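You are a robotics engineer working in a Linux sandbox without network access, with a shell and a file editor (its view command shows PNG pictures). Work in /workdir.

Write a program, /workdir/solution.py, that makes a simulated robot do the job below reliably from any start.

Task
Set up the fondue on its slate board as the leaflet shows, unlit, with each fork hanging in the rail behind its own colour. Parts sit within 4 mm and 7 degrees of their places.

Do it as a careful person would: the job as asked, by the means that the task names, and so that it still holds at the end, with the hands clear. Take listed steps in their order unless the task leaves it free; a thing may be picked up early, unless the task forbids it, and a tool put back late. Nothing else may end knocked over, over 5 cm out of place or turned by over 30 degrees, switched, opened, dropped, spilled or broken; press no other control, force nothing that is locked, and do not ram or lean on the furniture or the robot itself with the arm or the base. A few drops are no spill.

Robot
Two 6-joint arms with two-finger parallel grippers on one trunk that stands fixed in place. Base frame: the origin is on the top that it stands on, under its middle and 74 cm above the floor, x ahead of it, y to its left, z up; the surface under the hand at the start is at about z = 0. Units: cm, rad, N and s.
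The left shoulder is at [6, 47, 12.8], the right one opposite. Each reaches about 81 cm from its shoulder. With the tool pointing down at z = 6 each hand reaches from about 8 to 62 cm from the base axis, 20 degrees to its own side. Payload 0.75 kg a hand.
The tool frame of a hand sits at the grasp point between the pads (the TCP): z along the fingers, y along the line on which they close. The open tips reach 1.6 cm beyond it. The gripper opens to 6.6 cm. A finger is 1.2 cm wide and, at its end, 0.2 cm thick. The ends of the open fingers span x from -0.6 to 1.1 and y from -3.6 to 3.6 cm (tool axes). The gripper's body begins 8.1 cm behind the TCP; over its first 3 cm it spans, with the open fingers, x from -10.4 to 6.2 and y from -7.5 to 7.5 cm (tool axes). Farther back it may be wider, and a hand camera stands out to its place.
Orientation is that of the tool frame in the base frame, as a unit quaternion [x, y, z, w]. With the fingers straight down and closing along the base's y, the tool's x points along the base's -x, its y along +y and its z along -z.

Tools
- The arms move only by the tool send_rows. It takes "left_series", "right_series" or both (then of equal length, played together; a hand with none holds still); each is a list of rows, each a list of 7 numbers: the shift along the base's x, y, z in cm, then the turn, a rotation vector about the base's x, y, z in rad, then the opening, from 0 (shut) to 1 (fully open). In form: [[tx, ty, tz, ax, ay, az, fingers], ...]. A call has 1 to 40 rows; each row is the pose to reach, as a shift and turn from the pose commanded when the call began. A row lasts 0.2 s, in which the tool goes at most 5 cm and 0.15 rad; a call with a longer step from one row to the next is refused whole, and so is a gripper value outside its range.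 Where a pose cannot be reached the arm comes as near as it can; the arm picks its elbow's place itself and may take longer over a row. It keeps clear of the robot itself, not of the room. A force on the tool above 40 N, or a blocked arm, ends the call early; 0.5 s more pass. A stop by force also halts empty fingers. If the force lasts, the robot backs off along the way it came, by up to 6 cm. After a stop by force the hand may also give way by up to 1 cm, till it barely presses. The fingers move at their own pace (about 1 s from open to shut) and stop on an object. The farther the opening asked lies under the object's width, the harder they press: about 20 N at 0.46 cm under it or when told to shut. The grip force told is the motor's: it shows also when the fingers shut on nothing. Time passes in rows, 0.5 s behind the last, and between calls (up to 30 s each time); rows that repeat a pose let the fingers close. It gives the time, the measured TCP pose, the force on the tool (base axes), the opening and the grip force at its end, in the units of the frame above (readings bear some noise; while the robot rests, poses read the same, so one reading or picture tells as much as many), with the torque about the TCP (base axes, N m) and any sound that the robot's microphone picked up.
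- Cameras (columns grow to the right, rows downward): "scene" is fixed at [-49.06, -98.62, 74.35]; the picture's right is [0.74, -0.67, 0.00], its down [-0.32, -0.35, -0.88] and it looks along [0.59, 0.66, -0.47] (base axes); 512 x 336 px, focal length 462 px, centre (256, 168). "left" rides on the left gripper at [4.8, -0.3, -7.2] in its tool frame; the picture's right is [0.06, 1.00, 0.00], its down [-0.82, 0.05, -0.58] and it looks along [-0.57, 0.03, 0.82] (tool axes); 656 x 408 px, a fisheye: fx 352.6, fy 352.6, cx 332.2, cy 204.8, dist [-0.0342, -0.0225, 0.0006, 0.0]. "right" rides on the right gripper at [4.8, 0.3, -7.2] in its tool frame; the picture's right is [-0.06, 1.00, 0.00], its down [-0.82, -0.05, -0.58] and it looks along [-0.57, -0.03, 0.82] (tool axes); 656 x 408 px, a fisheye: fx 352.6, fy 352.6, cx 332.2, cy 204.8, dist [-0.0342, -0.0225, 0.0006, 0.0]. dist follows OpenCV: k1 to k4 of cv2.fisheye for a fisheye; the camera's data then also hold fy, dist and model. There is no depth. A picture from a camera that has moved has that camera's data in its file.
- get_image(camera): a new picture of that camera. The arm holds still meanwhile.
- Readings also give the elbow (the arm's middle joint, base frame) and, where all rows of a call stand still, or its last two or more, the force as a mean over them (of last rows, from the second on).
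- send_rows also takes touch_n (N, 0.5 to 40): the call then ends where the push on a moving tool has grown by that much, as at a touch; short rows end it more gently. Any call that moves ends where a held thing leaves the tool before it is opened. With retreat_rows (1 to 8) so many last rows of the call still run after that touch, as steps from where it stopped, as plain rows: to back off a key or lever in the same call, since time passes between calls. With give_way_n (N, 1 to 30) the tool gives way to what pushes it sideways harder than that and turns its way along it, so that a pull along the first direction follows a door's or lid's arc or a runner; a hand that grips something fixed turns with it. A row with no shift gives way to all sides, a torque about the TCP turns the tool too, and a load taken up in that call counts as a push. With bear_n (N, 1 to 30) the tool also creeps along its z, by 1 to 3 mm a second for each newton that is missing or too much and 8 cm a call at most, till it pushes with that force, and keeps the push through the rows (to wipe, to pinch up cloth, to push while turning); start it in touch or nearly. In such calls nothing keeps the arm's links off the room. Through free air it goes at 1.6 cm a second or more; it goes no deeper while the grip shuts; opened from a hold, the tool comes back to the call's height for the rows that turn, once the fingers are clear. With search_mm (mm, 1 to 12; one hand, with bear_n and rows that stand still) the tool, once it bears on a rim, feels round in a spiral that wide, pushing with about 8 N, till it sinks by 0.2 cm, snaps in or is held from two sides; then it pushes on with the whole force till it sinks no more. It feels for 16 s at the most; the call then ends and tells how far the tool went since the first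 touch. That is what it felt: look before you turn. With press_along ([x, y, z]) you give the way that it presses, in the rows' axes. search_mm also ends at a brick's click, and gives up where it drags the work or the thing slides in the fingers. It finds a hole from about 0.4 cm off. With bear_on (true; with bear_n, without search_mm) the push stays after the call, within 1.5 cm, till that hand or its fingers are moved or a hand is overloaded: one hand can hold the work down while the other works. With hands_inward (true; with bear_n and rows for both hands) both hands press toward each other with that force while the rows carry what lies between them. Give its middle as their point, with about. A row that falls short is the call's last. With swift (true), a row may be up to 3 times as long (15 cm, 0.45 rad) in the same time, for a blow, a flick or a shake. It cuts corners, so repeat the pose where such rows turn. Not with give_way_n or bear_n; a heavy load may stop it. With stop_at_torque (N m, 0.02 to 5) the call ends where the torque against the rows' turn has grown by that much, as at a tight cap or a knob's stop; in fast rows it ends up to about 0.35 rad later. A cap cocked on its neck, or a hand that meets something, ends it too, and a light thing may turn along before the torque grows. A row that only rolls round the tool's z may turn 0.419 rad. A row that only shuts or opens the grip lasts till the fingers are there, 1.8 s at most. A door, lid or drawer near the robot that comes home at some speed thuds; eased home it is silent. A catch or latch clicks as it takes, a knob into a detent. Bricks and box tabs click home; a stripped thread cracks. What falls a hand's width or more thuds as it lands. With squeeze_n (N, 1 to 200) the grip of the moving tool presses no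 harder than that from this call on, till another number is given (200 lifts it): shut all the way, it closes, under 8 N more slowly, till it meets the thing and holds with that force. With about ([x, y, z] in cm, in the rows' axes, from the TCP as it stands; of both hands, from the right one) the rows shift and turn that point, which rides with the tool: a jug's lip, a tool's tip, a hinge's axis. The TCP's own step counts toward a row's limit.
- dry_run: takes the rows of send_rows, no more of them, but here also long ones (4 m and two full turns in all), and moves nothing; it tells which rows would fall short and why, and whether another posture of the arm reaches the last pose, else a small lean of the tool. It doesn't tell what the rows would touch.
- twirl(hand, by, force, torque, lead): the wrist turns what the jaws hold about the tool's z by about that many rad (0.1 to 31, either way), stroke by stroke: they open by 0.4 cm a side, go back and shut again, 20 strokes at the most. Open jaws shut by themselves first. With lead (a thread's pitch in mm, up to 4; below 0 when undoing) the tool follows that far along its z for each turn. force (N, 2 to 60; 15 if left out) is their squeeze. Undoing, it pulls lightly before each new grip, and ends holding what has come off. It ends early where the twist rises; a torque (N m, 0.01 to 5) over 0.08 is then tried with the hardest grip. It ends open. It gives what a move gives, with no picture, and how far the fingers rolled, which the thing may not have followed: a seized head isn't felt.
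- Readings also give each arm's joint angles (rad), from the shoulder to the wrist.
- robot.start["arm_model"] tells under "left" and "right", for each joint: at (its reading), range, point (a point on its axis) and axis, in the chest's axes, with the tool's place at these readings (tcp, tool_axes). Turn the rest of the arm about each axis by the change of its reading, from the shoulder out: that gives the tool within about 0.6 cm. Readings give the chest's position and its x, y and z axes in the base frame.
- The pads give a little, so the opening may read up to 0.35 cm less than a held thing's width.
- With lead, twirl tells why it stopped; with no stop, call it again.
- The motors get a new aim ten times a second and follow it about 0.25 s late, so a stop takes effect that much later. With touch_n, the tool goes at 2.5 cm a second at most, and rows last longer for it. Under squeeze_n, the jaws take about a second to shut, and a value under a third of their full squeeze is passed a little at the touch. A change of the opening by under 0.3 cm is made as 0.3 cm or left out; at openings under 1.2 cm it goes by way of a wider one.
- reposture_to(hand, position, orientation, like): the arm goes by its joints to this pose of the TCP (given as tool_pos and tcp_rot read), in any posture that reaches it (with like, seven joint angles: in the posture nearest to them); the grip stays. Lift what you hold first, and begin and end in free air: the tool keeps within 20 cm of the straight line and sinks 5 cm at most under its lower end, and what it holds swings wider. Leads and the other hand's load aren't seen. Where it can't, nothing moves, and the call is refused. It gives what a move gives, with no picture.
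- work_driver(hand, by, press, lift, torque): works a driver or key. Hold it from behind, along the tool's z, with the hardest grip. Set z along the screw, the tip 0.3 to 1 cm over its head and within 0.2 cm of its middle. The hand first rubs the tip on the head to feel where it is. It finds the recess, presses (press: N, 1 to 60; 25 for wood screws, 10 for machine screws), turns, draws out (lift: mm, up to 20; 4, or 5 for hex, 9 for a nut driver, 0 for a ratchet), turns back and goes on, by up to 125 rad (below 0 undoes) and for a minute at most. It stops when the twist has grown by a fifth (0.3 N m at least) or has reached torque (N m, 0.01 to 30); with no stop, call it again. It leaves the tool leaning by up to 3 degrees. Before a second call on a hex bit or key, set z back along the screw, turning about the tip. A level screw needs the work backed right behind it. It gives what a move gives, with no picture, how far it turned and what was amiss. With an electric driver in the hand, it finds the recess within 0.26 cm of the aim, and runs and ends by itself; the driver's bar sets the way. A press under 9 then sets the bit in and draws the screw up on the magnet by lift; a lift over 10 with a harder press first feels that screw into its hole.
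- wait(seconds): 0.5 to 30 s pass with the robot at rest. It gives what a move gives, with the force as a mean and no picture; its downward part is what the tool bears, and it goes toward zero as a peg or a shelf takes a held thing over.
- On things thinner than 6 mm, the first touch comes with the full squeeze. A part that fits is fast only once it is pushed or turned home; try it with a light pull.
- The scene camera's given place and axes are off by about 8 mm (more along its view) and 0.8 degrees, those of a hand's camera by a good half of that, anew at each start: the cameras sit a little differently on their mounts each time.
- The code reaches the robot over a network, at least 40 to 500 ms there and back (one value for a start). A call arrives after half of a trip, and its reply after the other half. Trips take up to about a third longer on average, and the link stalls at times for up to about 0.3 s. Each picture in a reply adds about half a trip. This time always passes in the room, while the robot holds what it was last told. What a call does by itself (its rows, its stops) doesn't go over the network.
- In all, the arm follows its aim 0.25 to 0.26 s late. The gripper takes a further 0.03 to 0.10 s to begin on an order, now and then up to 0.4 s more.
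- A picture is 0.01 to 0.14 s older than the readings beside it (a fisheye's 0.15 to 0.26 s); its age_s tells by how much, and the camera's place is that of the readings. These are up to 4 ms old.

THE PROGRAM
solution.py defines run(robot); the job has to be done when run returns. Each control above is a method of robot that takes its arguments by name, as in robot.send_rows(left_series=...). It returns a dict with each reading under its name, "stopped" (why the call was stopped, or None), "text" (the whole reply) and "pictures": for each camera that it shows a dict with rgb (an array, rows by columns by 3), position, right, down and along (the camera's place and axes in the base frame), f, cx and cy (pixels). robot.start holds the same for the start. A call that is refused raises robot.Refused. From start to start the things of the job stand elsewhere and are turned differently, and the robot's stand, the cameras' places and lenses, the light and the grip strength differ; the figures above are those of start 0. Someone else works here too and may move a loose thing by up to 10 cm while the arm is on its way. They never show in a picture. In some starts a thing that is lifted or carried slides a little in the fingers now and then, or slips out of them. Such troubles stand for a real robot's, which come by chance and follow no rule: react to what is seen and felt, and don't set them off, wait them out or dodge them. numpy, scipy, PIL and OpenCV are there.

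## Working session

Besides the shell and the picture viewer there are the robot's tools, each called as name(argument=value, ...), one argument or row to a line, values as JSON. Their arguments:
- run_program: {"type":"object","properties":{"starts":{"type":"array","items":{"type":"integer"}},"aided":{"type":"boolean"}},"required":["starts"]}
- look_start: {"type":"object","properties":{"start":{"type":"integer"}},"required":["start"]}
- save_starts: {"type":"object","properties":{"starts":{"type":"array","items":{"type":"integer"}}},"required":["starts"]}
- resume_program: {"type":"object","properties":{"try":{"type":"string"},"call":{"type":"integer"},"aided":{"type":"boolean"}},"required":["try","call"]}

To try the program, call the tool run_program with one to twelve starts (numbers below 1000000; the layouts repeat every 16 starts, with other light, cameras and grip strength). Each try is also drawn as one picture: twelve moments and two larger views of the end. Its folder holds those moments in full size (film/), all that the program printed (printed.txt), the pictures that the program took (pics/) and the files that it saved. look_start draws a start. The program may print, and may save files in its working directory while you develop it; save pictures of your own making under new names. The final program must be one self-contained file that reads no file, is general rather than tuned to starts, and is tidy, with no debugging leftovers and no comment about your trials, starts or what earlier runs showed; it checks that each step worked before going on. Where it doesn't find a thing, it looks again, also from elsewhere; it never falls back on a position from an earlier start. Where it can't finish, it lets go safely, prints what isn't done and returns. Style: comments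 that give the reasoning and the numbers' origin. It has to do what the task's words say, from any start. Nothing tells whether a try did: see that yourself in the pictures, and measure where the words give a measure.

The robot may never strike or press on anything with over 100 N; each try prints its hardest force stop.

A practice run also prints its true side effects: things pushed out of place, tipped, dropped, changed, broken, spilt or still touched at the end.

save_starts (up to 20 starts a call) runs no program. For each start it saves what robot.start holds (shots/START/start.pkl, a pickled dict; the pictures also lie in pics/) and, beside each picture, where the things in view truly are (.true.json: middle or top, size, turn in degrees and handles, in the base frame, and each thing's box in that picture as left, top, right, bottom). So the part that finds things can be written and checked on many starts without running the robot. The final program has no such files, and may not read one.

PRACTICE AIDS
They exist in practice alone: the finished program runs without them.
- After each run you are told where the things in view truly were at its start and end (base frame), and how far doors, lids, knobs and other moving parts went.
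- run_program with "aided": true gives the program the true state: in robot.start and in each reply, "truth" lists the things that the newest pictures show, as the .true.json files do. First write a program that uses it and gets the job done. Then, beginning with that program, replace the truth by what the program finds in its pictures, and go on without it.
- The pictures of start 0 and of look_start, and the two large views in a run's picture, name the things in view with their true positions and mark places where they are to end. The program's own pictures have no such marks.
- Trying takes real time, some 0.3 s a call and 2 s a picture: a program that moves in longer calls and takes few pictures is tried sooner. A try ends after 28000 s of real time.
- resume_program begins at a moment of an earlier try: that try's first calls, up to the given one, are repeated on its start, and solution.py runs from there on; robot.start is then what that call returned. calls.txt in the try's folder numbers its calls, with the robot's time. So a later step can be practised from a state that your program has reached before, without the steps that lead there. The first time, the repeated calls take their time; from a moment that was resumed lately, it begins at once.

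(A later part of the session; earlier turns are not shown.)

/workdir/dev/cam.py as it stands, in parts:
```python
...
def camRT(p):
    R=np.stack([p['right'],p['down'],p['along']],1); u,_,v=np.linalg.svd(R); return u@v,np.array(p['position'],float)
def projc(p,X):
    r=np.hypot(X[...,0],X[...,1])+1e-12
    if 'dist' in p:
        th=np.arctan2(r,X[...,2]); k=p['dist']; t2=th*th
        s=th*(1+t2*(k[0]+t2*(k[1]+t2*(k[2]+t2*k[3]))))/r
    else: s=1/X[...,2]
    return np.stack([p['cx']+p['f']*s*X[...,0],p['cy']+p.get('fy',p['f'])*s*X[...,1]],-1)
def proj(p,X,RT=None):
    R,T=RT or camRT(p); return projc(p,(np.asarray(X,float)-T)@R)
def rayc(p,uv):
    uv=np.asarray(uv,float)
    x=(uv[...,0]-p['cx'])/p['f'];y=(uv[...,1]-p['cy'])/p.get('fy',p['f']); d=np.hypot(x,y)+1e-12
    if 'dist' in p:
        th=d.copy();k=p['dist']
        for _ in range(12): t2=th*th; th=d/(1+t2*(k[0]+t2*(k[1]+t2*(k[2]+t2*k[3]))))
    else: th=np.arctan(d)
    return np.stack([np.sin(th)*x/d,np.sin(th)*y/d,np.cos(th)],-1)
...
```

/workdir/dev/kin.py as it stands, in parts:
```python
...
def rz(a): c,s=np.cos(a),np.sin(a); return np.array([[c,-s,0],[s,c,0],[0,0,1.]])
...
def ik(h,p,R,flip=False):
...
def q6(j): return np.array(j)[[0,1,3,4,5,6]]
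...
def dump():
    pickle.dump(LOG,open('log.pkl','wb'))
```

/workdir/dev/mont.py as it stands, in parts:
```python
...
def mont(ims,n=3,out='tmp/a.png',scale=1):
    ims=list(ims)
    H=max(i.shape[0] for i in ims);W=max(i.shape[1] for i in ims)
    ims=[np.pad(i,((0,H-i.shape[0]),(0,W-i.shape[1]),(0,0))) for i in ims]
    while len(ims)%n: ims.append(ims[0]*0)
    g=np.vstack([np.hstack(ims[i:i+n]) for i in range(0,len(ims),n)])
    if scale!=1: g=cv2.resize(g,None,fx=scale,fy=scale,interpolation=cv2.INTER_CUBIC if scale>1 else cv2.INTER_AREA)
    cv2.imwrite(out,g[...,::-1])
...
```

View /workdir/tmp/a.png

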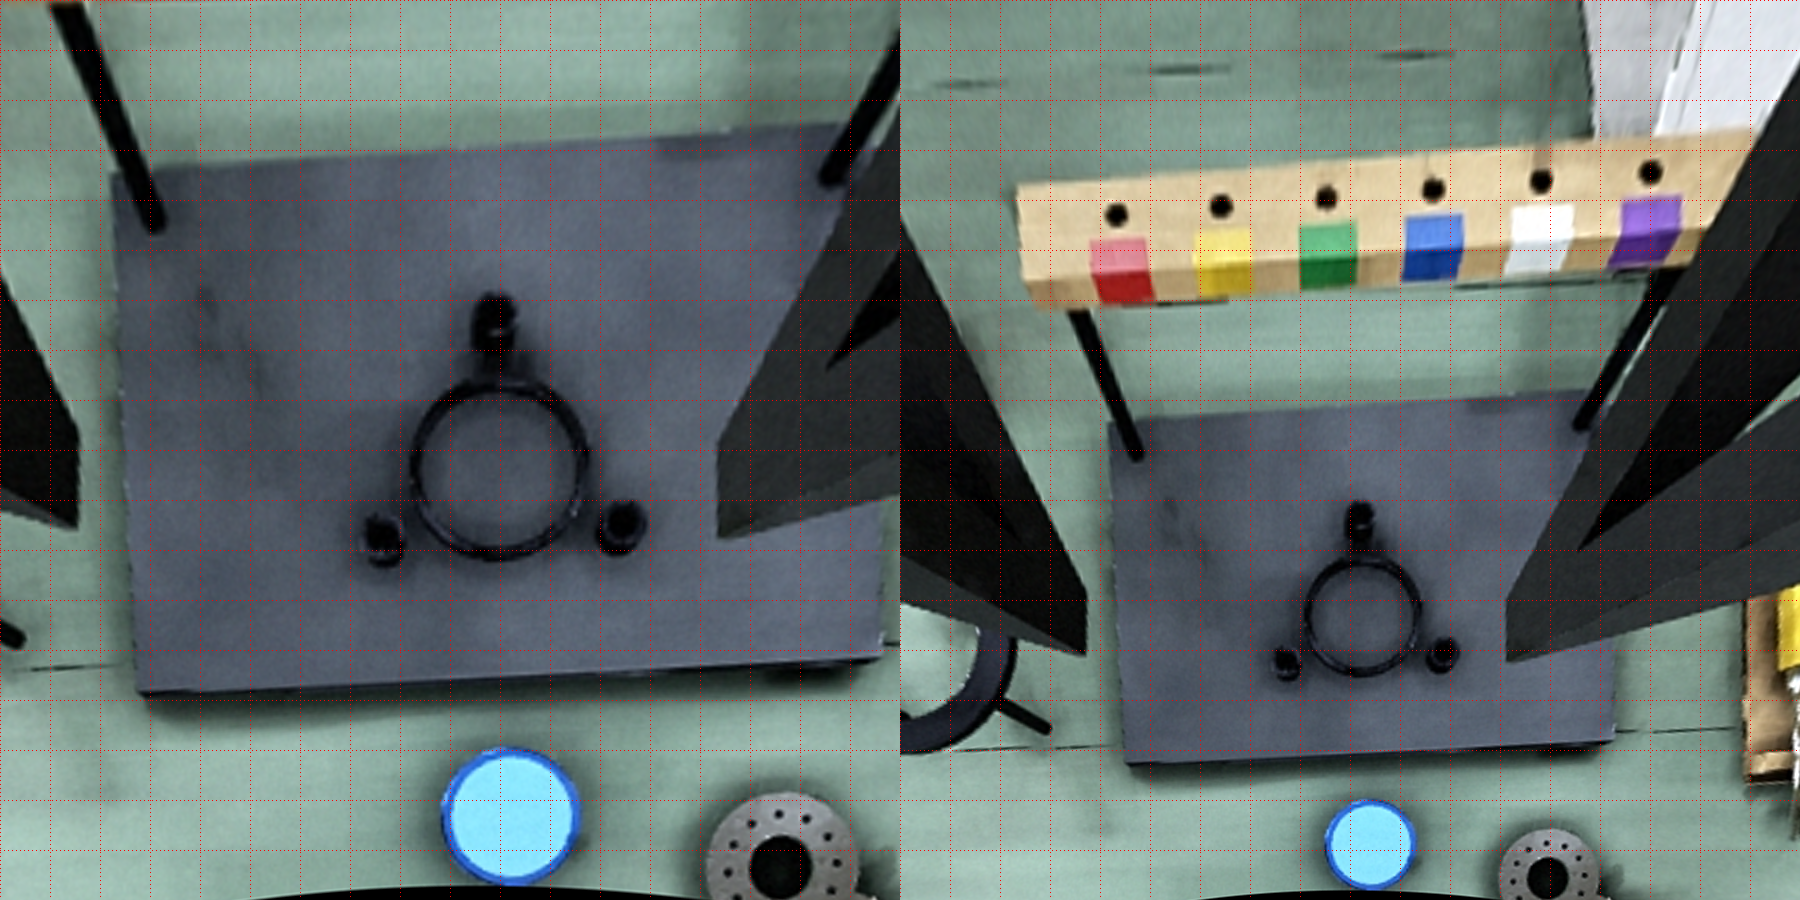

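View /workdir/tmp/b.png

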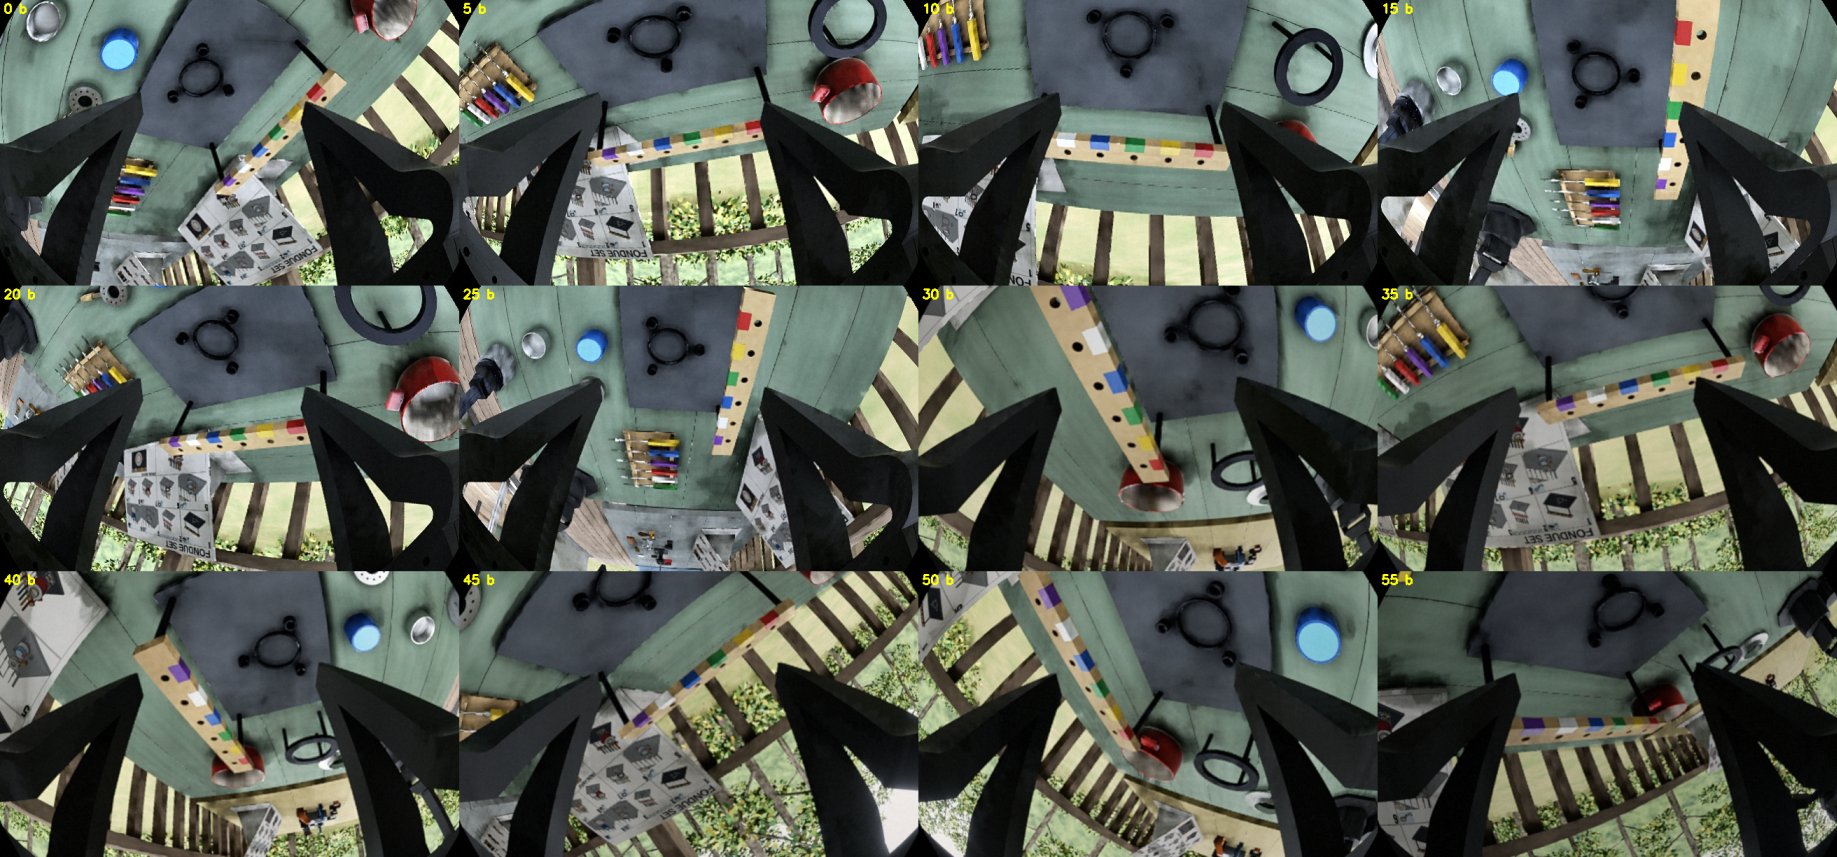

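```bash
cd /workdir; cat > dev/fit.py <<'E'
from kin import *; from cam import *; from mont import *
def rv(w): return cv2.Rodrigues(np.asarray(w,float))[0]
def lg(R): return Rot.from_matrix(R).as_rotvec()
def unit(v): v=np.asarray(v,float); return v/(np.linalg.norm(v,axis=-1,keepdims=True)+1e-12)
COL=dict(table=(115,150,130),slate=(72,78,98),black=(12,13,17),wood=(215,185,140),red=(205,60,65),yellow=(230,205,70),green=(65,160,85),blue=(55,105,210),white=(235,238,245),purple=(140,70,200),steel=(175,178,185),gel=(135,210,255))
def con(a,b):
    if a is None: return np.zeros(3)
    return np.log(np.array(COL[a])+12.)-np.log(np.array(COL[b])+12.)
# rows: P(3) T(3) contrast(3) valid
def seg(a,b,n,c,ok=True):
    a=np.array(a,float);b=np.array(b,float);t=(np.arange(n)[:,None]+.5)/n
    return np.c_[a+(b-a)*t,np.tile(np.r_[unit(b-a),c,ok],(n,1))]
def arc(c,r,n,col,a0=0,a1=2*np.pi,ok=True):
    a=a0+(a1-a0)*(np.arange(n)+.5)/n;s=np.sign(a1-a0)
    return np.c_[c[0]+r*np.cos(a),c[1]+r*np.sin(a),0*a+c[2],-s*np.sin(a),s*np.cos(a),0*a,np.tile(np.r_[col,ok],(n,1))]
def drum(x,y,r,z0,z1,eye,n,m,col):
    az=np.arctan2(eye[1]-y,eye[0]-x);d=np.hypot(eye[1]-y,eye[0]-x);h=np.arccos(min(r/d,0.999))
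    o=[]
    if n: o+=[arc((x,y,z0),r,n,col,az-h,az+h,d>1.2*r),arc((x,y,z1),r,n,col,az+h,az-h+2*np.pi)]
    if m:
        for s,za,zb in((1,z0,z1),(-1,z1,z0)):
            p=(x+r*np.cos(az+s*h),y+r*np.sin(az+s*h)); o.append(seg((*p,za),(*p,zb),m,col,d>1.2*r))
    return np.vstack(o)
def bore(x,y,r,z0,z1,eye,n,col):
    top=arc((x,y,z1),r,n,col);bot=arc((x,y,z0),r,n,col)
    for e,z in((top,z0),(bot,z1)):
        q=e[:,:3]+(eye-e[:,:3])*((z-e[:,2])/(eye[2]-e[:,2]))[:,None]
        e[:,9]=np.hypot(q[:,0]-x,q[:,1]-y)<r
    return np.vstack([top,bot])
def hitbox(P,eye,lo,hi):
    d=eye-P+1e-9;a=(np.array(lo)-P)/d;b=(np.array(hi)-P)/d
    return np.maximum(np.minimum(a,b).max(1),0.02)<np.minimum(np.maximum(a,b).min(1),1)
BD=dict(t=1.0,y0=6.4,y1=9.9,zb=11.4,xr=14.5,pw=1.1,pd=1.4,hr=.42,hy=8.6,px=13.3,py=8.2,pr=.45,cy=-2.6,ri=3.05,ro=3.45,rh=.5,sR=5.3,so=.85,sh=1.,pitch=4.2,zt=12.6,pz=0.0)
NAMES=['red','yellow','green','blue','white','purple']
def board(eye,D=BD):
    g=type('D',(),D);o=[];t=g.t;zt=g.zt
    C=[(-14.5,-10),(14.5,-10),(14.5,10),(-14.5,10)]
    for i in range(4):
        a,b=np.array(C[i]),np.array(C[(i+1)%4]);n=np.array([(b-a)[1],-(b-a)[0]]);side=(eye[:2]-a)@n>0
        o.append(seg((*a,t),(*b,t),24,con('slate','black')*.5 if side else con('slate','table'),(not side) or (eye[:2]-a)@unit(n)>0.25*eye[2]))
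    k=con('black','slate')
    o+=[drum(0,g.cy,g.ro,t,t+g.rh,eye,16,0,k),bore(0,g.cy,g.ri,t,t+g.rh,eye,32,-k)]
    for a in(90,210,330): o.append(drum(g.sR*np.cos(np.radians(a)),g.cy+g.sR*np.sin(np.radians(a)),g.so,t,t+g.sh,eye,5,1,k))
    for s in(-1,1): o.append(drum(s*g.px,g.py,g.pr,t+.5,11,eye,0,10,k))
    low=np.vstack(o);low[:,9]*=~hitbox(low[:,:3],eye,(-14.8,g.y0-.3,g.zb-.2),(14.8,g.y1+.3,zt+.2));o=[low]
    up=eye[2]-zt>0.15*np.linalg.norm(eye-[0,8,zt]);front=g.y0-eye[1]>0.2*np.linalg.norm(eye-[0,8,zt])
    w=con('wood','table')
    o.append(seg((g.xr,g.y1,zt),(-g.xr,g.y1,zt),24,w,up and eye[1]<g.y1))
    o.append(seg((g.xr,g.y0,zt),(g.xr,g.y1,zt),4,w,up and eye[0]<g.xr));o.append(seg((-g.xr,g.y1,zt),(-g.xr,g.y0,zt),4,w,up and eye[0]>-g.xr))
    for i,nm in enumerate(NAMES):
        x=(i-2.5)*g.pitch;c=con(nm,'wood');y=g.y0+g.pd;z=zt+g.pz
        o+=[arc((x,g.hy,zt),g.hr,8,con('black','wood'),ok=up),seg((x+g.pw,g.y0,z),(x+g.pw,y,z),3,c,up),seg((x+g.pw,y,z),(x-g.pw,y,z),4,c,up),seg((x-g.pw,y,z),(x-g.pw,g.y0,z),3,c,up),
            seg((x+g.pw,g.y0,g.zb),(x+g.pw,g.y0,zt),2,c,front),seg((x-g.pw,g.y0,zt),(x-g.pw,g.y0,g.zb),2,c,front)]
    for i in range(7):
        x=(i-3)*g.pitch;z=g.zb if eye[1]<g.y0 else zt
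        o.append(seg((x-.8,g.y0,z),(x+.8,g.y0,z),3,np.array([.5,.1,-.25])))
    return np.vstack(o)
def crude_mask(p):
    m=np.ones(p['rgb'].shape[:2],'u1')
    g=cv2.GaussianBlur(p['rgb'],(0,0),1)
    cv2.fillPoly(m,[np.array([(0,150),(200,115),(235,125),(225,220),(170,408),(0,408)]),np.array([(656,150),(450,115),(420,125),(425,220),(490,408),(656,408)])],0)
    return m
def peaks(img,uv,n,c,half,K=4):
    s=np.arange(-half-2,half+2.01,.5);t=n[:,::-1]*[1,-1]
    pr=0
    for k in(-.8,0,.8):
        q=(uv[:,None]+n[:,None]*s[None,:,None]+k*t[:,None]).astype('f4');pr=pr+cv2.remap(img,q[...,0],q[...,1],cv2.INTER_LINEAR,borderMode=cv2.BORDER_REPLICATE)/3
    pr=cv2.GaussianBlur(pr,(5,1),0.9)
    g=(pr[:,:-4]-pr[:,4:])/(cv2.blur(pr,(21,1))[:,2:-2]+12);s=s[2:-2]
    m=np.linalg.norm(c,axis=1);mag=np.linalg.norm(g,axis=2);d=np.einsum('nmk,nk->nm',g,unit(c))
    r=np.where(m[:,None]>0,np.maximum(d,0)*np.maximum(d,0)/(mag+1e-6),mag)
    a,b,e=r[:,:-2],r[:,1:-1],r[:,2:];pk=np.where((b>a)&(b>=e),b,0);pos=s[1:-1]+.5*np.clip((a-e)/(2*(a-2*b+e)-1e-9),-.5,.5)
    i=np.argsort(-pk,1)[:,:K];pk=np.take_along_axis(pk,i,1);pos=np.take_along_axis(pos,i,1)
    ref=np.where(m>0,np.minimum(.3*m,.35),.25)[:,None]
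    return pos,pk**2/(pk**2+ref**2)
def measure(p,E,R,T,half,mask):
    X=(E[:,:3]-T)@R;uv=projc(p,X);t=unit(projc(p,X+.01*E[:,3:6]@R)-uv);n=np.c_[-t[:,1],t[:,0]]
    H,W=mask.shape;ok=(E[:,9]>0)&(uv[:,0]>3)&(uv[:,0]<W-4)&(uv[:,1]>3)&(uv[:,1]<H-4)&(X[:,2]>1)
    ok[ok]=mask[uv[ok,1].astype(int),uv[ok,0].astype(int)]>0
    if 'f32' not in p: p['f32']=p['rgb'].astype('f4')
    pos,a=peaks(p['f32'],uv[ok],n[ok],E[ok,6:9],half)
    return ok,uv[ok],n[ok],pos,a
def coarse(p,shape,R,T,mask,span=44):
    E=shape(T);best=(-1,R)
    L=cv2.GaussianBlur(np.log(p['rgb']+12.).astype('f4'),(0,0),2.);gx=cv2.Sobel(L,-1,1,0)/8*5;gy=cv2.Sobel(L,-1,0,1)/8*5
    G=np.concatenate([gx,gy],2)*mask[...,None];G=np.pad(G,((100,100),(100,100),(0,0)))
    for roll in np.arange(-.08,.081,.02):
        R1=R@rz(roll);X=(E[:,:3]-T)@R1;uv=projc(p,X);t=unit(projc(p,X+.01*E[:,3:6]@R1)-uv);n=np.c_[-t[:,1],t[:,0]]
        ok=(E[:,9]>0)&(uv[:,0]>-30)&(uv[:,0]<686)&(uv[:,1]>-30)&(uv[:,1]<438);S=0
        for (u,v),nn,c in zip(uv[ok].round().astype(int)+100,n[ok],E[ok,6:9]):
            S=S+np.clip(G[v-span:v+span+1:2,u-span:u+span+1:2]@(-np.r_[nn[0]*c,nn[1]*c]/(c@c+1e-6)).astype('f4'),-.1,.3)
        j,i=np.unravel_index(S.argmax(),S.shape)
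        if S.max()>best[0]:
            m=uv[ok].mean(0);a=rayc(p,m);b=rayc(p,m+[2*i-span,2*j-span]);best=(S.max(),R1@rv(np.cross(b,a)))
    return best[1]
def refine(p,shape,R,T,mask,stages=((12,6,3),(7,3,1.5),(4,1.5,.7),(3,.8,.6)),prior=None):
    for half,s0,s1 in stages:
        E=shape(T);ok,uv,n,pos,a=measure(p,E,R,T,half,mask);P=E[ok,:3]
        f=lambda x:((projc(p,(P-T-x[3:])@(rv(x[:3])@R))-uv)*n).sum(1)
        J=np.stack([f(e*1e-5)/1e-5 for e in np.eye(6)],1);x=np.zeros(6)
        for s in np.geomspace(s0,s1,8):
            r=pos-(J@x)[:,None];w=a*np.exp(-.5*(r/s)**2);w/=w.sum(1,keepdims=True)+.15
            H=(J.T*w.sum(1))@J/s**2+np.diag([400,400,400,1,1,1] if prior is None else prior);x=np.linalg.solve(H,J.T@(w*pos).sum(1)/s**2)
        R=rv(x[:3])@R;T=T+x[3:]
    return R,T,dict(q=(w.sum(1)>.4).mean(),n=ok.sum(),rms=np.sqrt((w*r*r).sum()/w.sum()),H=H,ok=ok,w=w.sum(1),nrm=n,tgt=uv+n*((w*pos).sum(1)/(w.sum(1)+1e-9))[:,None])
def draw(p,E,R,T,k=2):
    im=cv2.resize(p['rgb'],None,fx=k,fy=k,interpolation=cv2.INTER_CUBIC)
    for u,v in (proj(p,E[E[:,9]>0,:3],(R,T))+.5)*k-.5: cv2.circle(im,(int(round(u)),int(round(v))),1,(255,0,255),-1)
    return im
E
cat > dev/pnp.py <<'E'
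from fit import *
out=[]
for s in (0,14,3):
    L=pickle.load(open(f'runs/005_start{s}/log.pkl','rb'))
    b=[t for l in L for t in l['truth'] if t['name']=='fondue board'][0];Rb=rz(np.radians(b['yaw']));Tb=np.array(b['centre'])*[1,1,0]
    qs=[]
    for i,l in enumerate(L):
        p=l['pic'];R,T=camRT(p);R=Rb.T@R;T=Rb.T@(T-Tb);m=crude_mask(p)
        R1=coarse(p,board,R,T,m);R2,T2,inf=refine(p,board,R1,T,m);p.pop('f32')
        out.append(dict(s=s,i=i,l=l,R=R2,T=T2,inf=inf,Rb=Rb,Tb=Tb));qs.append(round(float(inf['q']),2))
    print(s,qs)
pickle.dump(out,open('tmp/pnp.pkl','wb'))
mont([draw(o['l']['pic'],board(o['T']),o['R'],o['T']) for o in (out[0],out[30])],1)
E
time python3 dev/pnp.py
```

```text
0 [0.79, 0.67, 0.75, 0.65, 0.76, 0.72, 0.76, 0.67, 0.63, 0.73, 0.66, 0.74, 0.68, 0.71, 0.69, 0.65, 0.69, 0.73, 0.8, 0.71, 0.78, 0.69, 0.53, 0.67, 0.68, 0.67, 0.67, 0.7, 0.76, 0.79, 0.59, 0.7, 0.72, 0.7, 0.64, 0.75, 0.64, 0.67, 0.63, 0.76, 0.68, 0.7, 0.7, 0.67, 0.65, 0.7, 0.64, 0.69, 0.73, 0.69, 0.7, 0.67, 0.73, 0.65, 0.71, 0.64, 0.64, 0.68, 0.67, 0.72]
14 [0.75, 0.66, 0.68, 0.77, 0.65, 0.75, 0.74, 0.81, 0.77, 0.65, 0.76, 0.8, 0.77, 0.65, 0.7, 0.72, 0.75, 0.78, 0.7, 0.71, 0.7, 0.71, 0.68, 0.69, 0.64, 0.62, 0.76, 0.75, 0.75, 0.72, 0.7, 0.68, 0.69, 0.69, 0.55, 0.73, 0.71, 0.67, 0.77, 0.59, 0.77, 0.67, 0.65, 0.65, 0.59, 0.71, 0.58, 0.71, 0.67, 0.71, 0.73, 0.77, 0.77, 0.66, 0.6, 0.71, 0.69, 0.72, 0.69, 0.72]
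3 [0.62, 0.67, 0.58, 0.77, 0.73, 0.66, 0.73, 0.79, 0.72, 0.71, 0.66, 0.76, 0.77, 0.62, 0.76, 0.74, 0.68, 0.7, 0.72, 0.74, 0.78, 0.72, 0.68, 0.76, 0.71, 0.74, 0.85, 0.79, 0.71, 0.73, 0.69, 0.74, 0.66, 0.7, 0.69, 0.71, 0.76, 0.77, 0.71, 0.67, 0.79, 0.67, 0.75, 0.73, 0.71, 0.74, 0.7, 0.65, 0.74, 0.67, 0.68, 0.66, 0.67, 0.65, 0.79, 0.63, 0.69, 0.79, 0.5, 0.69]
real	0m25.776s
user	0m24.144s
sys	0m1.935s
```

View /workdir/tmp/a.png

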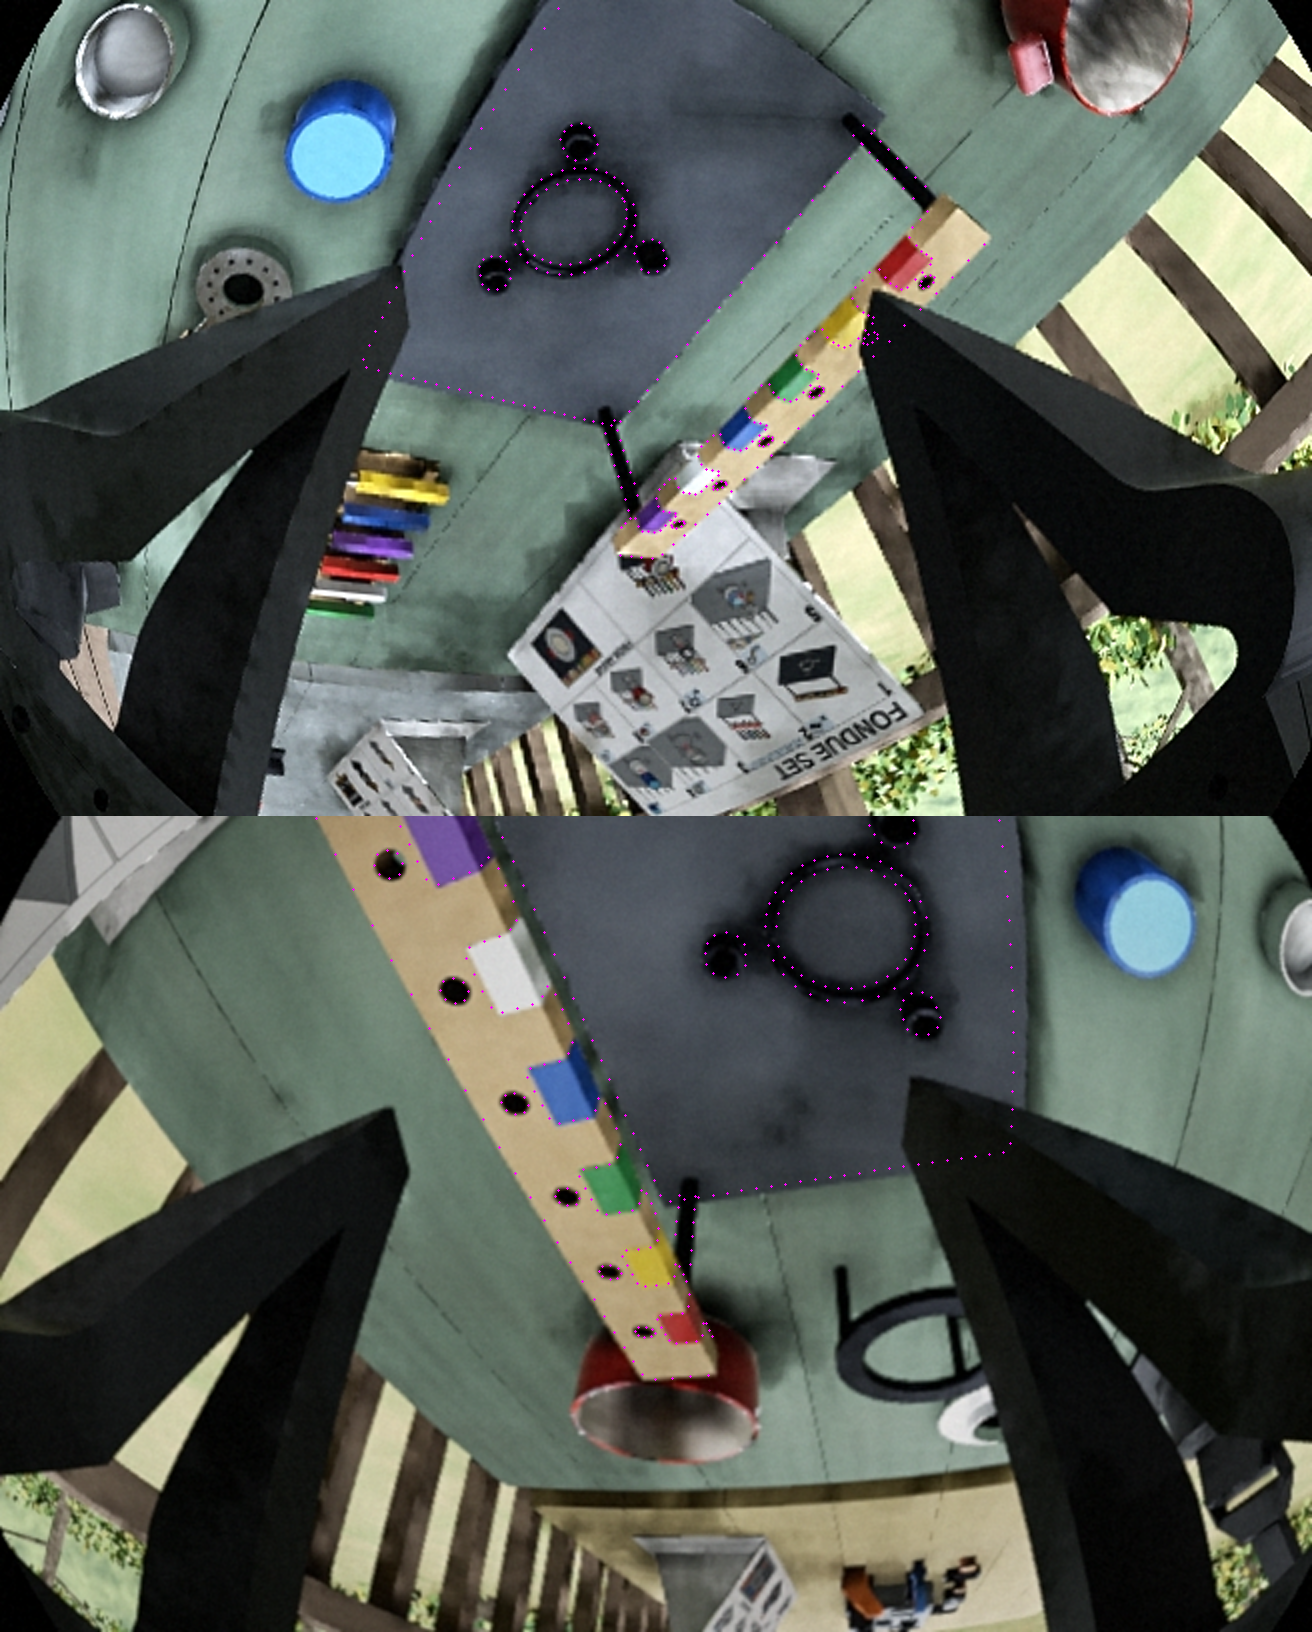

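```bash
cd /workdir; cat > dev/ba.py <<'E'
from fit import *
out=pickle.load(open('tmp/pnp.pkl','rb'))
D=dict(BD);D.update(du=0.,dv=0.,df=0.);keys=[k for k in D if k!='zt']
def P2(p,D): q=dict(p);q['cx']+=D['du'];q['cy']+=D['dv'];q['f']+=D['df'];q['fy']+=D['df'];return q
for it,(half,s) in enumerate([(9,4),(8,3),(6,2),(5,1.5),(4,1),(3,.8),(3,.7)]):
    A=np.eye(len(keys))*10;b=np.zeros(len(keys));qs=[];rm=[]
    for o in out:
        p0=o['l']['pic'];p=P2(p0,D);m=crude_mask(p)
        R,T,inf=refine(p,lambda e:board(e,D),o['R'],o['T'],m,((half,s,s),(half,s,s)),prior=[40,40,40,.1,.1,.1]);o.update(R=R,T=T,inf=inf)
        ok,n,w,tg=inf['ok'],inf['nrm'],inf['w'],inf['tgt']
        P=board(T,D)[ok,:3]
        f=lambda x,P=P,p=p:((projc(p,(P-T-x[3:])@(rv(x[:3])@R))-tg)*n).sum(1)
        r=f(np.zeros(6));J=np.stack([(f(e*1e-5)-r)/1e-5 for e in np.eye(6)],1);K=[]
        for k in keys:
            D2=dict(D);D2[k]+=1e-4;K.append((f(np.zeros(6),board(T,D2)[ok,:3],P2(p0,D2))-r)/1e-4)
        K=np.array(K).T;sw=np.sqrt(w)[:,None];J*=sw;K*=sw;r=r*sw[:,0]
        K-=J@np.linalg.lstsq(J,K,rcond=None)[0];A+=K.T@K;b-=K.T@r;qs.append(inf['q']);rm.append(inf['rms'])
    for k,d in zip(keys,np.linalg.solve(A,b)): D[k]+=d
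    print(np.mean(qs),np.min(qs),np.mean(rm))
print({k:round(float(v),3) for k,v in D.items()})
pickle.dump(out,open('tmp/pnp2.pkl','wb'))
E
export OMP_NUM_THREADS=1; time python3 dev/ba.py
```

```text
0.9592423042895496 0.8340248962655602 2.341063968471722
0.9684410117097833 0.8117154811715481 1.6162875893147752
0.9557268631157225 0.7510373443983402 1.0527867988769595
0.939090698433722 0.7160493827160493 0.8138610199688827
0.9013224228944097 0.6693877551020408 0.6065234624568336
0.8732561420304904 0.7735191637630662 0.4987872583483275
0.8548904620506906 0.7152777777777778 0.42872728190833265
{'t': 1.361, 'y0': 6.334, 'y1': 9.783, 'zb': 11.365, 'xr': 13.89, 'pw': 1.094, 'pd': 1.216, 'hr': 0.393, 'hy': 8.447, 'px': 12.822, 'py': 8.035, 'pr': 0.439, 'cy': -2.166, 'ri': 2.999, 'ro': 3.42, 'rh': 0.477, 'sR': 5.208, 'so': 0.821, 'sh': 1.105, 'pitch': 4.011, 'zt': 12.6, 'pz': -0.01, 'du': 2.155, 'dv': 0.05, 'df': -0.003}
real	1m46.540s
user	1m46.802s
sys	0m0.880s
```

```bash
cd /workdir; cat > dev/ba2.py <<'E'
from fit import *
for s in range(16):
    d=pickle.load(open(f'shots/{s}/start.pkl','rb'))['pictures'];print(s,[(d[c]['f'],d[c]['cx'],d[c]['cy'],d[c]['rgb'].shape[:2],d[c]['dist'][0]) for c in('left','right')],d['scene']['f'])
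out=pickle.load(open('tmp/pnp2.pkl','rb'))
D0={'t': 1.361, 'y0': 6.334, 'y1': 9.783, 'zb': 11.365, 'xr': 13.89, 'pw': 1.094, 'pd': 1.216, 'hr': 0.393, 'hy': 8.447, 'px': 12.822, 'py': 8.035, 'pr': 0.439, 'cy': -2.166, 'ri': 2.999, 'ro': 3.42, 'rh': 0.477, 'sR': 5.208, 'so': 0.821, 'sh': 1.105, 'pitch': 4.011, 'zt': 12.6, 'pz': -0.01, 'du': 2.155, 'dv': 0.05, 'df': -0.003,'dfy':0.,'k1':0.}
def P2(p,D): q=dict(p);q['cx']+=D['du'];q['cy']+=D['dv'];q['f']+=D['df'];q['fy']+=D['df']+D['dfy'];q['dist']=q['dist']+[D['k1']*.01,0,0,0];return q
for g in range(6):
  D=dict(D0);keys=[k for k in D if k!='zt']
  for it,(half,s) in enumerate([(4,1),(3,.8),(3,.7)]):
    A=np.eye(len(keys))*1;b=np.zeros(len(keys));qs=[];rm=[]
    for o in out[g*30:g*30+30]:
        p0=o['l']['pic'];p=P2(p0,D);m=crude_mask(p)
        R,T,inf=refine(p,lambda e:board(e,D),o['R'],o['T'],m,((half,s*2,s),(half,s,s)),prior=[40,40,40,.1,.1,.1]);o.update(R=R,T=T,inf=inf)
        ok,n,w,tg=inf['ok'],inf['nrm'],inf['w'],inf['tgt']
        P=board(T,D)[ok,:3]
        f=lambda x,P=P,p=p:((projc(p,(P-T-x[3:])@(rv(x[:3])@R))-tg)*n).sum(1)
        r=f(np.zeros(6));J=np.stack([(f(e*1e-5)-r)/1e-5 for e in np.eye(6)],1);K=[]
        for k in keys:
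            D2=dict(D);D2[k]+=1e-4;K.append((f(np.zeros(6),board(T,D2)[ok,:3],P2(p0,D2))-r)/1e-4)
        K=np.array(K).T;sw=np.sqrt(w)[:,None];J*=sw;K*=sw;r=r*sw[:,0]
        K-=J@np.linalg.lstsq(J,K,rcond=None)[0];A+=K.T@K;b-=K.T@r;qs.append(inf['q']);rm.append(inf['rms'])
    for k,d in zip(keys,np.linalg.solve(A,b)): D[k]+=d
  print(np.round([np.mean(qs),np.mean(rm)],2),' '.join(f'{k} {D[k]:.2f}' for k in('t','hy','cy','sR','pitch','du','dv','df','dfy','k1')))
E
export OMP_NUM_THREADS=1; time python3 dev/ba2.py
```

```text
0 [(352.6, 332.2, 204.8, (408, 656), np.float64(-0.0342)), (352.6, 332.2, 204.8, (408, 656), np.float64(-0.0342))] 461.6
1 [(352.6, 332.2, 204.8, (408, 656), np.float64(-0.0342)), (352.6, 332.2, 204.8, (408, 656), np.float64(-0.0342))] 461.6
2 [(352.6, 332.2, 204.8, (408, 656), np.float64(-0.0342)), (352.6, 332.2, 204.8, (408, 656), np.float64(-0.0342))] 435.3
3 [(352.6, 332.2, 204.8, (408, 656), np.float64(-0.0342)), (352.6, 332.2, 204.8, (408, 656), np.float64(-0.0342))] 461.6
4 [(352.6, 332.2, 204.8, (408, 656), np.float64(-0.0342)), (352.6, 332.2, 204.8, (408, 656), np.float64(-0.0342))] 424.7
5 [(352.6, 332.2, 204.8, (408, 656), np.float64(-0.0342)), (352.6, 332.2, 204.8, (408, 656), np.float64(-0.0342))] 454.4
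6 [(352.6, 332.2, 204.8, (408, 656), np.float64(-0.0342)), (352.6, 332.2, 204.8, (408, 656), np.float64(-0.0342))] 401.0
7 [(352.6, 332.2, 204.8, (408, 656), np.float64(-0.0342)), (352.6, 332.2, 204.8, (408, 656), np.float64(-0.0342))] 461.6
8 [(352.6, 332.2, 204.8, (408, 656), np.float64(-0.0342)), (352.6, 332.2, 204.8, (408, 656), np.float64(-0.0342))] 258.5
9 [(352.6, 332.2, 204.8, (408, 656), np.float64(-0.0342)), (352.6, 332.2, 204.8, (408, 656), np.float64(-0.0342))] 410.1
10 [(352.6, 332.2, 204.8, (408, 656), np.float64(-0.0342)), (352.6, 332.2, 204.8, (408, 656), np.float64(-0.0342))] 414.3
11 [(352.6, 332.2, 204.8, (408, 656), np.float64(-0.0342)), (352.6, 332.2, 204.8, (408, 656), np.float64(-0.0342))] 461.6
12 [(352.6, 332.2, 204.8, (408, 656), np.float64(-0.0342)), (352.6, 332.2, 204.8, (408, 656), np.float64(-0.0342))] 461.6
13 [(352.6, 332.2, 204.8, (408, 656), np.float64(-0.0342)), (352.6, 332.2, 204.8, (408, 656), np.float64(-0.0342))] 394.0
14 [(352.6, 332.2, 204.8, (408, 656), np.float64(-0.0342)), (352.6, 332.2, 204.8, (408, 656), np.float64(-0.0342))] 403.9
15 [(352.6, 332.2, 204.8, (408, 656), np.float64(-0.0342)), (352.6, 332.2, 204.8, (408, 656), np.float64(-0.0342))] 461.6
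[0.88 0.38] t 1.36 hy 8.43 cy -2.18 sR 5.21 pitch 4.01 du 1.02 dv -1.17 df -0.34 dfy -0.21 k1 -0.10
[0.82 0.42] t 1.32 hy 8.42 cy -2.20 sR 5.22 pitch 4.02 du 2.67 dv -1.49 df 0.29 dfy -0.50 k1 0.24
[0.87 0.38] t 1.34 hy 8.44 cy -2.19 sR 5.21 pitch 4.02 du 1.88 dv -2.47 df -0.29 dfy -0.69 k1 -0.16
[0.84 0.43] t 1.35 hy 8.49 cy -2.18 sR 5.23 pitch 4.02 du 2.23 dv -0.54 df 0.01 dfy -0.18 k1 0.26
[0.87 0.41] t 1.34 hy 8.38 cy -2.21 sR 5.20 pitch 4.01 du 0.29 dv -1.38 df -0.63 dfy -0.23 k1 0.11
[0.84 0.42] t 1.38 hy 8.47 cy -2.14 sR 5.21 pitch 4.01 du 2.36 dv -0.59 df 0.69 dfy 0.02 k1 0.02
real	0m43.736s
user	0m43.858s
sys	0m0.368s
```

```bash
cd /workdir; python3 - <<'E'
s=open('dev/fit.py').read()
s=s.replace("""        o.append(seg((*a,t),(*b,t),24""","""        e=unit(n)*(g.en if side else g.ef);a=a+e;b=b+e
        o.append(seg((*a,t),(*b,t),24""")
import re
s=re.sub(r"BD=dict\(.*\)\n","BD={'t': 1.3, 'y0': 6.32, 'y1': 9.76, 'zb': 11.365, 'xr': 13.85, 'pw': 1.094, 'pd': 1.216, 'hr': 0.393, 'hy': 8.42, 'px': 12.8, 'py': 8.035, 'pr': 0.439, 'cy': -2.166, 'ri': 2.999, 'ro': 3.42, 'rh': 0.477, 'sR': 5.208, 'so': 0.821, 'sh': 1.105, 'pitch': 4.0, 'zt': 12.6, 'pz': -0.01,'en':-.04,'ef':-.04}\n",s)
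open('dev/fit.py','w').write(s)
s=open('dev/ba.py').read()
s=s.replace("k!='zt'","k not in('zt','pitch','du','dv','df')").replace("du=0.,dv=0.","du=0.,dv=-0.").replace("tmp/pnp.pkl","tmp/pnp2.pkl").replace("(9,4),(8,3),(6,2),(5,1.5),","").replace("'tmp/pnp2.pkl','wb'","'tmp/pnp3.pkl','wb'")
open('dev/ba.py','w').write(s)
E
export OMP_NUM_THREADS=1; python3 dev/ba.py
cat > dev/kf.py <<'E'
from fit import *
from scipy.optimize import least_squares
np.set_printoptions(precision=2,suppress=True,linewidth=170)
out=pickle.load(open('tmp/pnp3.pkl','rb'))
G=[]
for g in range(6):
    rows=[]
    for o in out[g*30:g*30+30]:
        l=o['l'];h=l['cam'];q=q6(l['last'][h+'_joint angles']);p=np.array(l['last'][h+'_tool_pos']);R=Rot.from_quat(l['last'][h+'_tcp_rot']).as_matrix()
        Rc,Tc=camRT(l['pic']);rows.append(dict(h=h,q=q,p=p,R=R,Rc=Rc,Tc=Tc,Rt=o['Rb']@o['R'],Tt=o['Rb']@o['T']+o['Tb'],H=o['inf']['H'],Rb=o['Rb'],F=l['last'][h+'_wrist_force'],M=l['last'][h+'_torque']))
    Rm=Rot.from_matrix([r['R'].T@r['Rc'] for r in rows]).mean().as_matrix();tm=np.array([r['R'].T@(r['Tc']-r['p']) for r in rows])
    print(h,tm.mean(0),tm.std(0),lg(Rm).round(4).tolist());tm=tm.mean(0)
    for r in rows:
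        r['R']=r['Rc']@Rm.T;r['p']=r['Tc']-r['R']@tm;r['q']=ik(h,r['p'],r['R'])
        r['Rtt']=r['Rt']@Rm.T;r['pt']=r['Tt']-r['Rtt']@tm;r['Rm']=Rm;r['tm']=tm
    e=np.array([np.r_[np.degrees(lg(r['R'].T@r['Rtt'])),r['R'].T@(r['pt']-r['p'])] for r in rows]);print(' tool',e.mean(0),e.std(0))
    e2=np.array([np.r_[np.degrees(lg(r['Rtt']@r['R'].T)),(r['pt']-r['p'])] for r in rows]);print(' base',e2.mean(0),e2.std(0))
    if g==0:
        for r,a in zip(rows[:14],e): print(r['q'],a)
    G.append(rows)
pickle.dump(G,open('tmp/G.pkl','wb'))
E
python3 dev/kf.py
```

```text
0.8825091336513774 0.7673611111111112 0.5347166766195953
0.8654894570704827 0.7465277777777778 0.4531115537190866
0.8526018032591588 0.7222222222222222 0.409556287196028
{'t': 1.388, 'y0': 6.283, 'y1': 9.728, 'zb': 11.368, 'xr': 13.852, 'pw': 1.091, 'pd': 1.215, 'hr': 0.392, 'hy': 8.395, 'px': 12.796, 'py': 7.99, 'pr': 0.438, 'cy': -2.203, 'ri': 2.991, 'ro': 3.416, 'rh': 0.477, 'sR': 5.197, 'so': 0.822, 'sh': 1.093, 'pitch': 4.0, 'zt': 12.6, 'pz': -0.007, 'en': -0.001, 'ef': -0.063, 'du': 0.0, 'dv': -0.0, 'df': 0.0}
left [ 4.85 -0.12 -7.23] [0.02 0.02 0.02] [-0.4911, -0.4607, 1.4592]
 tool [0.55 1.65 0.45 0.15 0.85 0.37] [1.78 1.23 0.47 0.38 0.38 0.34]
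 base [ 1.15  2.07 -0.59  0.56  0.71 -0.4 ] [1.11 0.36 0.92 0.15 0.43 0.3 ]
[ 1.19 -0.06  1.55 -0.37  1.4   0.19] [0.5  2.9  0.54 0.64 0.76 0.72]
[ 0.69  0.2   1.24  0.21  1.36 -0.59] [2.28 1.38 0.27 0.35 0.54 0.17]
[ 0.86 -0.22  2.03  0.01  0.7   0.05] [ 0.52  2.5  -0.42  0.43  1.04  0.47]
[ 0.7   0.45  0.9   0.16  1.58 -0.93] [2.63 0.44 0.73 0.44 0.4  0.17]
[ 0.64  0.43  0.81  0.3   1.78 -0.07] [ 1.33  2.46  0.9   0.11  0.73 -0.01]
[ 1.28  0.12  1.49 -0.5   1.33  1.06] [-1.51  2.45  0.62  0.04  1.33  0.84]
[ 0.3  -0.09  1.91  0.77  1.12 -0.99] [ 2.28  0.01 -0.13 -0.3   0.5  -0.01]
[ 0.85 -0.05  1.8   0.04  0.9  -0.62] [ 2.16  1.4  -0.2   0.64  0.47  0.42]
[ 0.72  0.61  0.72  0.15  1.73 -0.41] [1.98 1.75 0.89 0.34 0.67 0.13]
[ 0.37  0.16  1.53  0.63  1.33 -0.97] [ 2.42  0.13  0.28 -0.07  0.44 -0.2 ]
[ 1.06  0.51  0.73 -0.17  1.78  1.09] [-1.91  2.5   1.17 -0.49  1.04  0.52]
[ 1.01  0.17  1.23 -0.23  1.49 -0.27] [1.85 2.26 0.67 0.53 0.58 0.57]
[ 0.13  0.3   1.31  0.68  1.52 -2.14] [ 0.93 -2.6   0.49 -0.08  0.51 -0.28]
[ 0.43 -0.    1.77  0.53  1.05 -1.1 ] [ 2.49 -0.15  0.07  0.    0.47  0.13]
right [ 4.75  0.29 -7.1 ] [0.02 0.02 0.02] [-0.4697, -0.498, 1.5736]
 tool [ 3.68 -1.21 -3.29 -0.8   0.71  1.12] [3.36 4.56 1.88 0.59 0.6  0.69]
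 base [-3.69 -6.23  1.05  0.32  1.39 -0.65] [1.71 1.49 1.64 0.54 0.33 0.85]
left [ 4.85 -0.11 -7.23] [0.01 0.02 0.01] [-0.4898, -0.4632, 1.46]
 tool [-1.14 -1.27  2.97  0.22 -0.6   0.53] [1.46 1.45 0.4  0.37 0.35 0.32]
 base [-0.14 -3.29 -2.09 -0.44 -0.56 -0.55] [0.62 0.31 0.63 0.24 0.31 0.31]
right [ 4.75  0.28 -7.1 ] [0.01 0.02 0.01] [-0.4676, -0.4985, 1.575]
 tool [-1.31 -0.34  0.58 -0.55 -0.08  0.19] [1.45 2.04 0.91 0.22 0.2  0.23]
 base [2.14 1.55 0.09 0.32 0.28 0.07] [0.79 1.03 0.77 0.25 0.34 0.35]
left [ 4.85 -0.12 -7.23] [0.01 0.02 0.01] [-0.4904, -0.4617, 1.4595]
 tool [ 0.53  0.82 -2.34  1.08 -0.3  -0.37] [0.69 0.65 0.23 0.17 0.18 0.14]
 base [ 0.05  1.9   1.84 -0.74  0.72 -0.03] [0.33 0.38 0.32 0.3  0.5  0.26]
right [ 4.75  0.28 -7.1 ] [0.02 0.02 0.02] [-0.4689, -0.498, 1.5741]
 tool [ 0.53  1.09 -3.6   0.36 -0.48 -0.38] [1.14 0.9  0.49 0.4  0.22 0.1 ]
 base [-2.47 -1.25  2.92  0.23 -0.72  0.16] [0.26 0.53 0.49 0.16 0.12 0.29]
```

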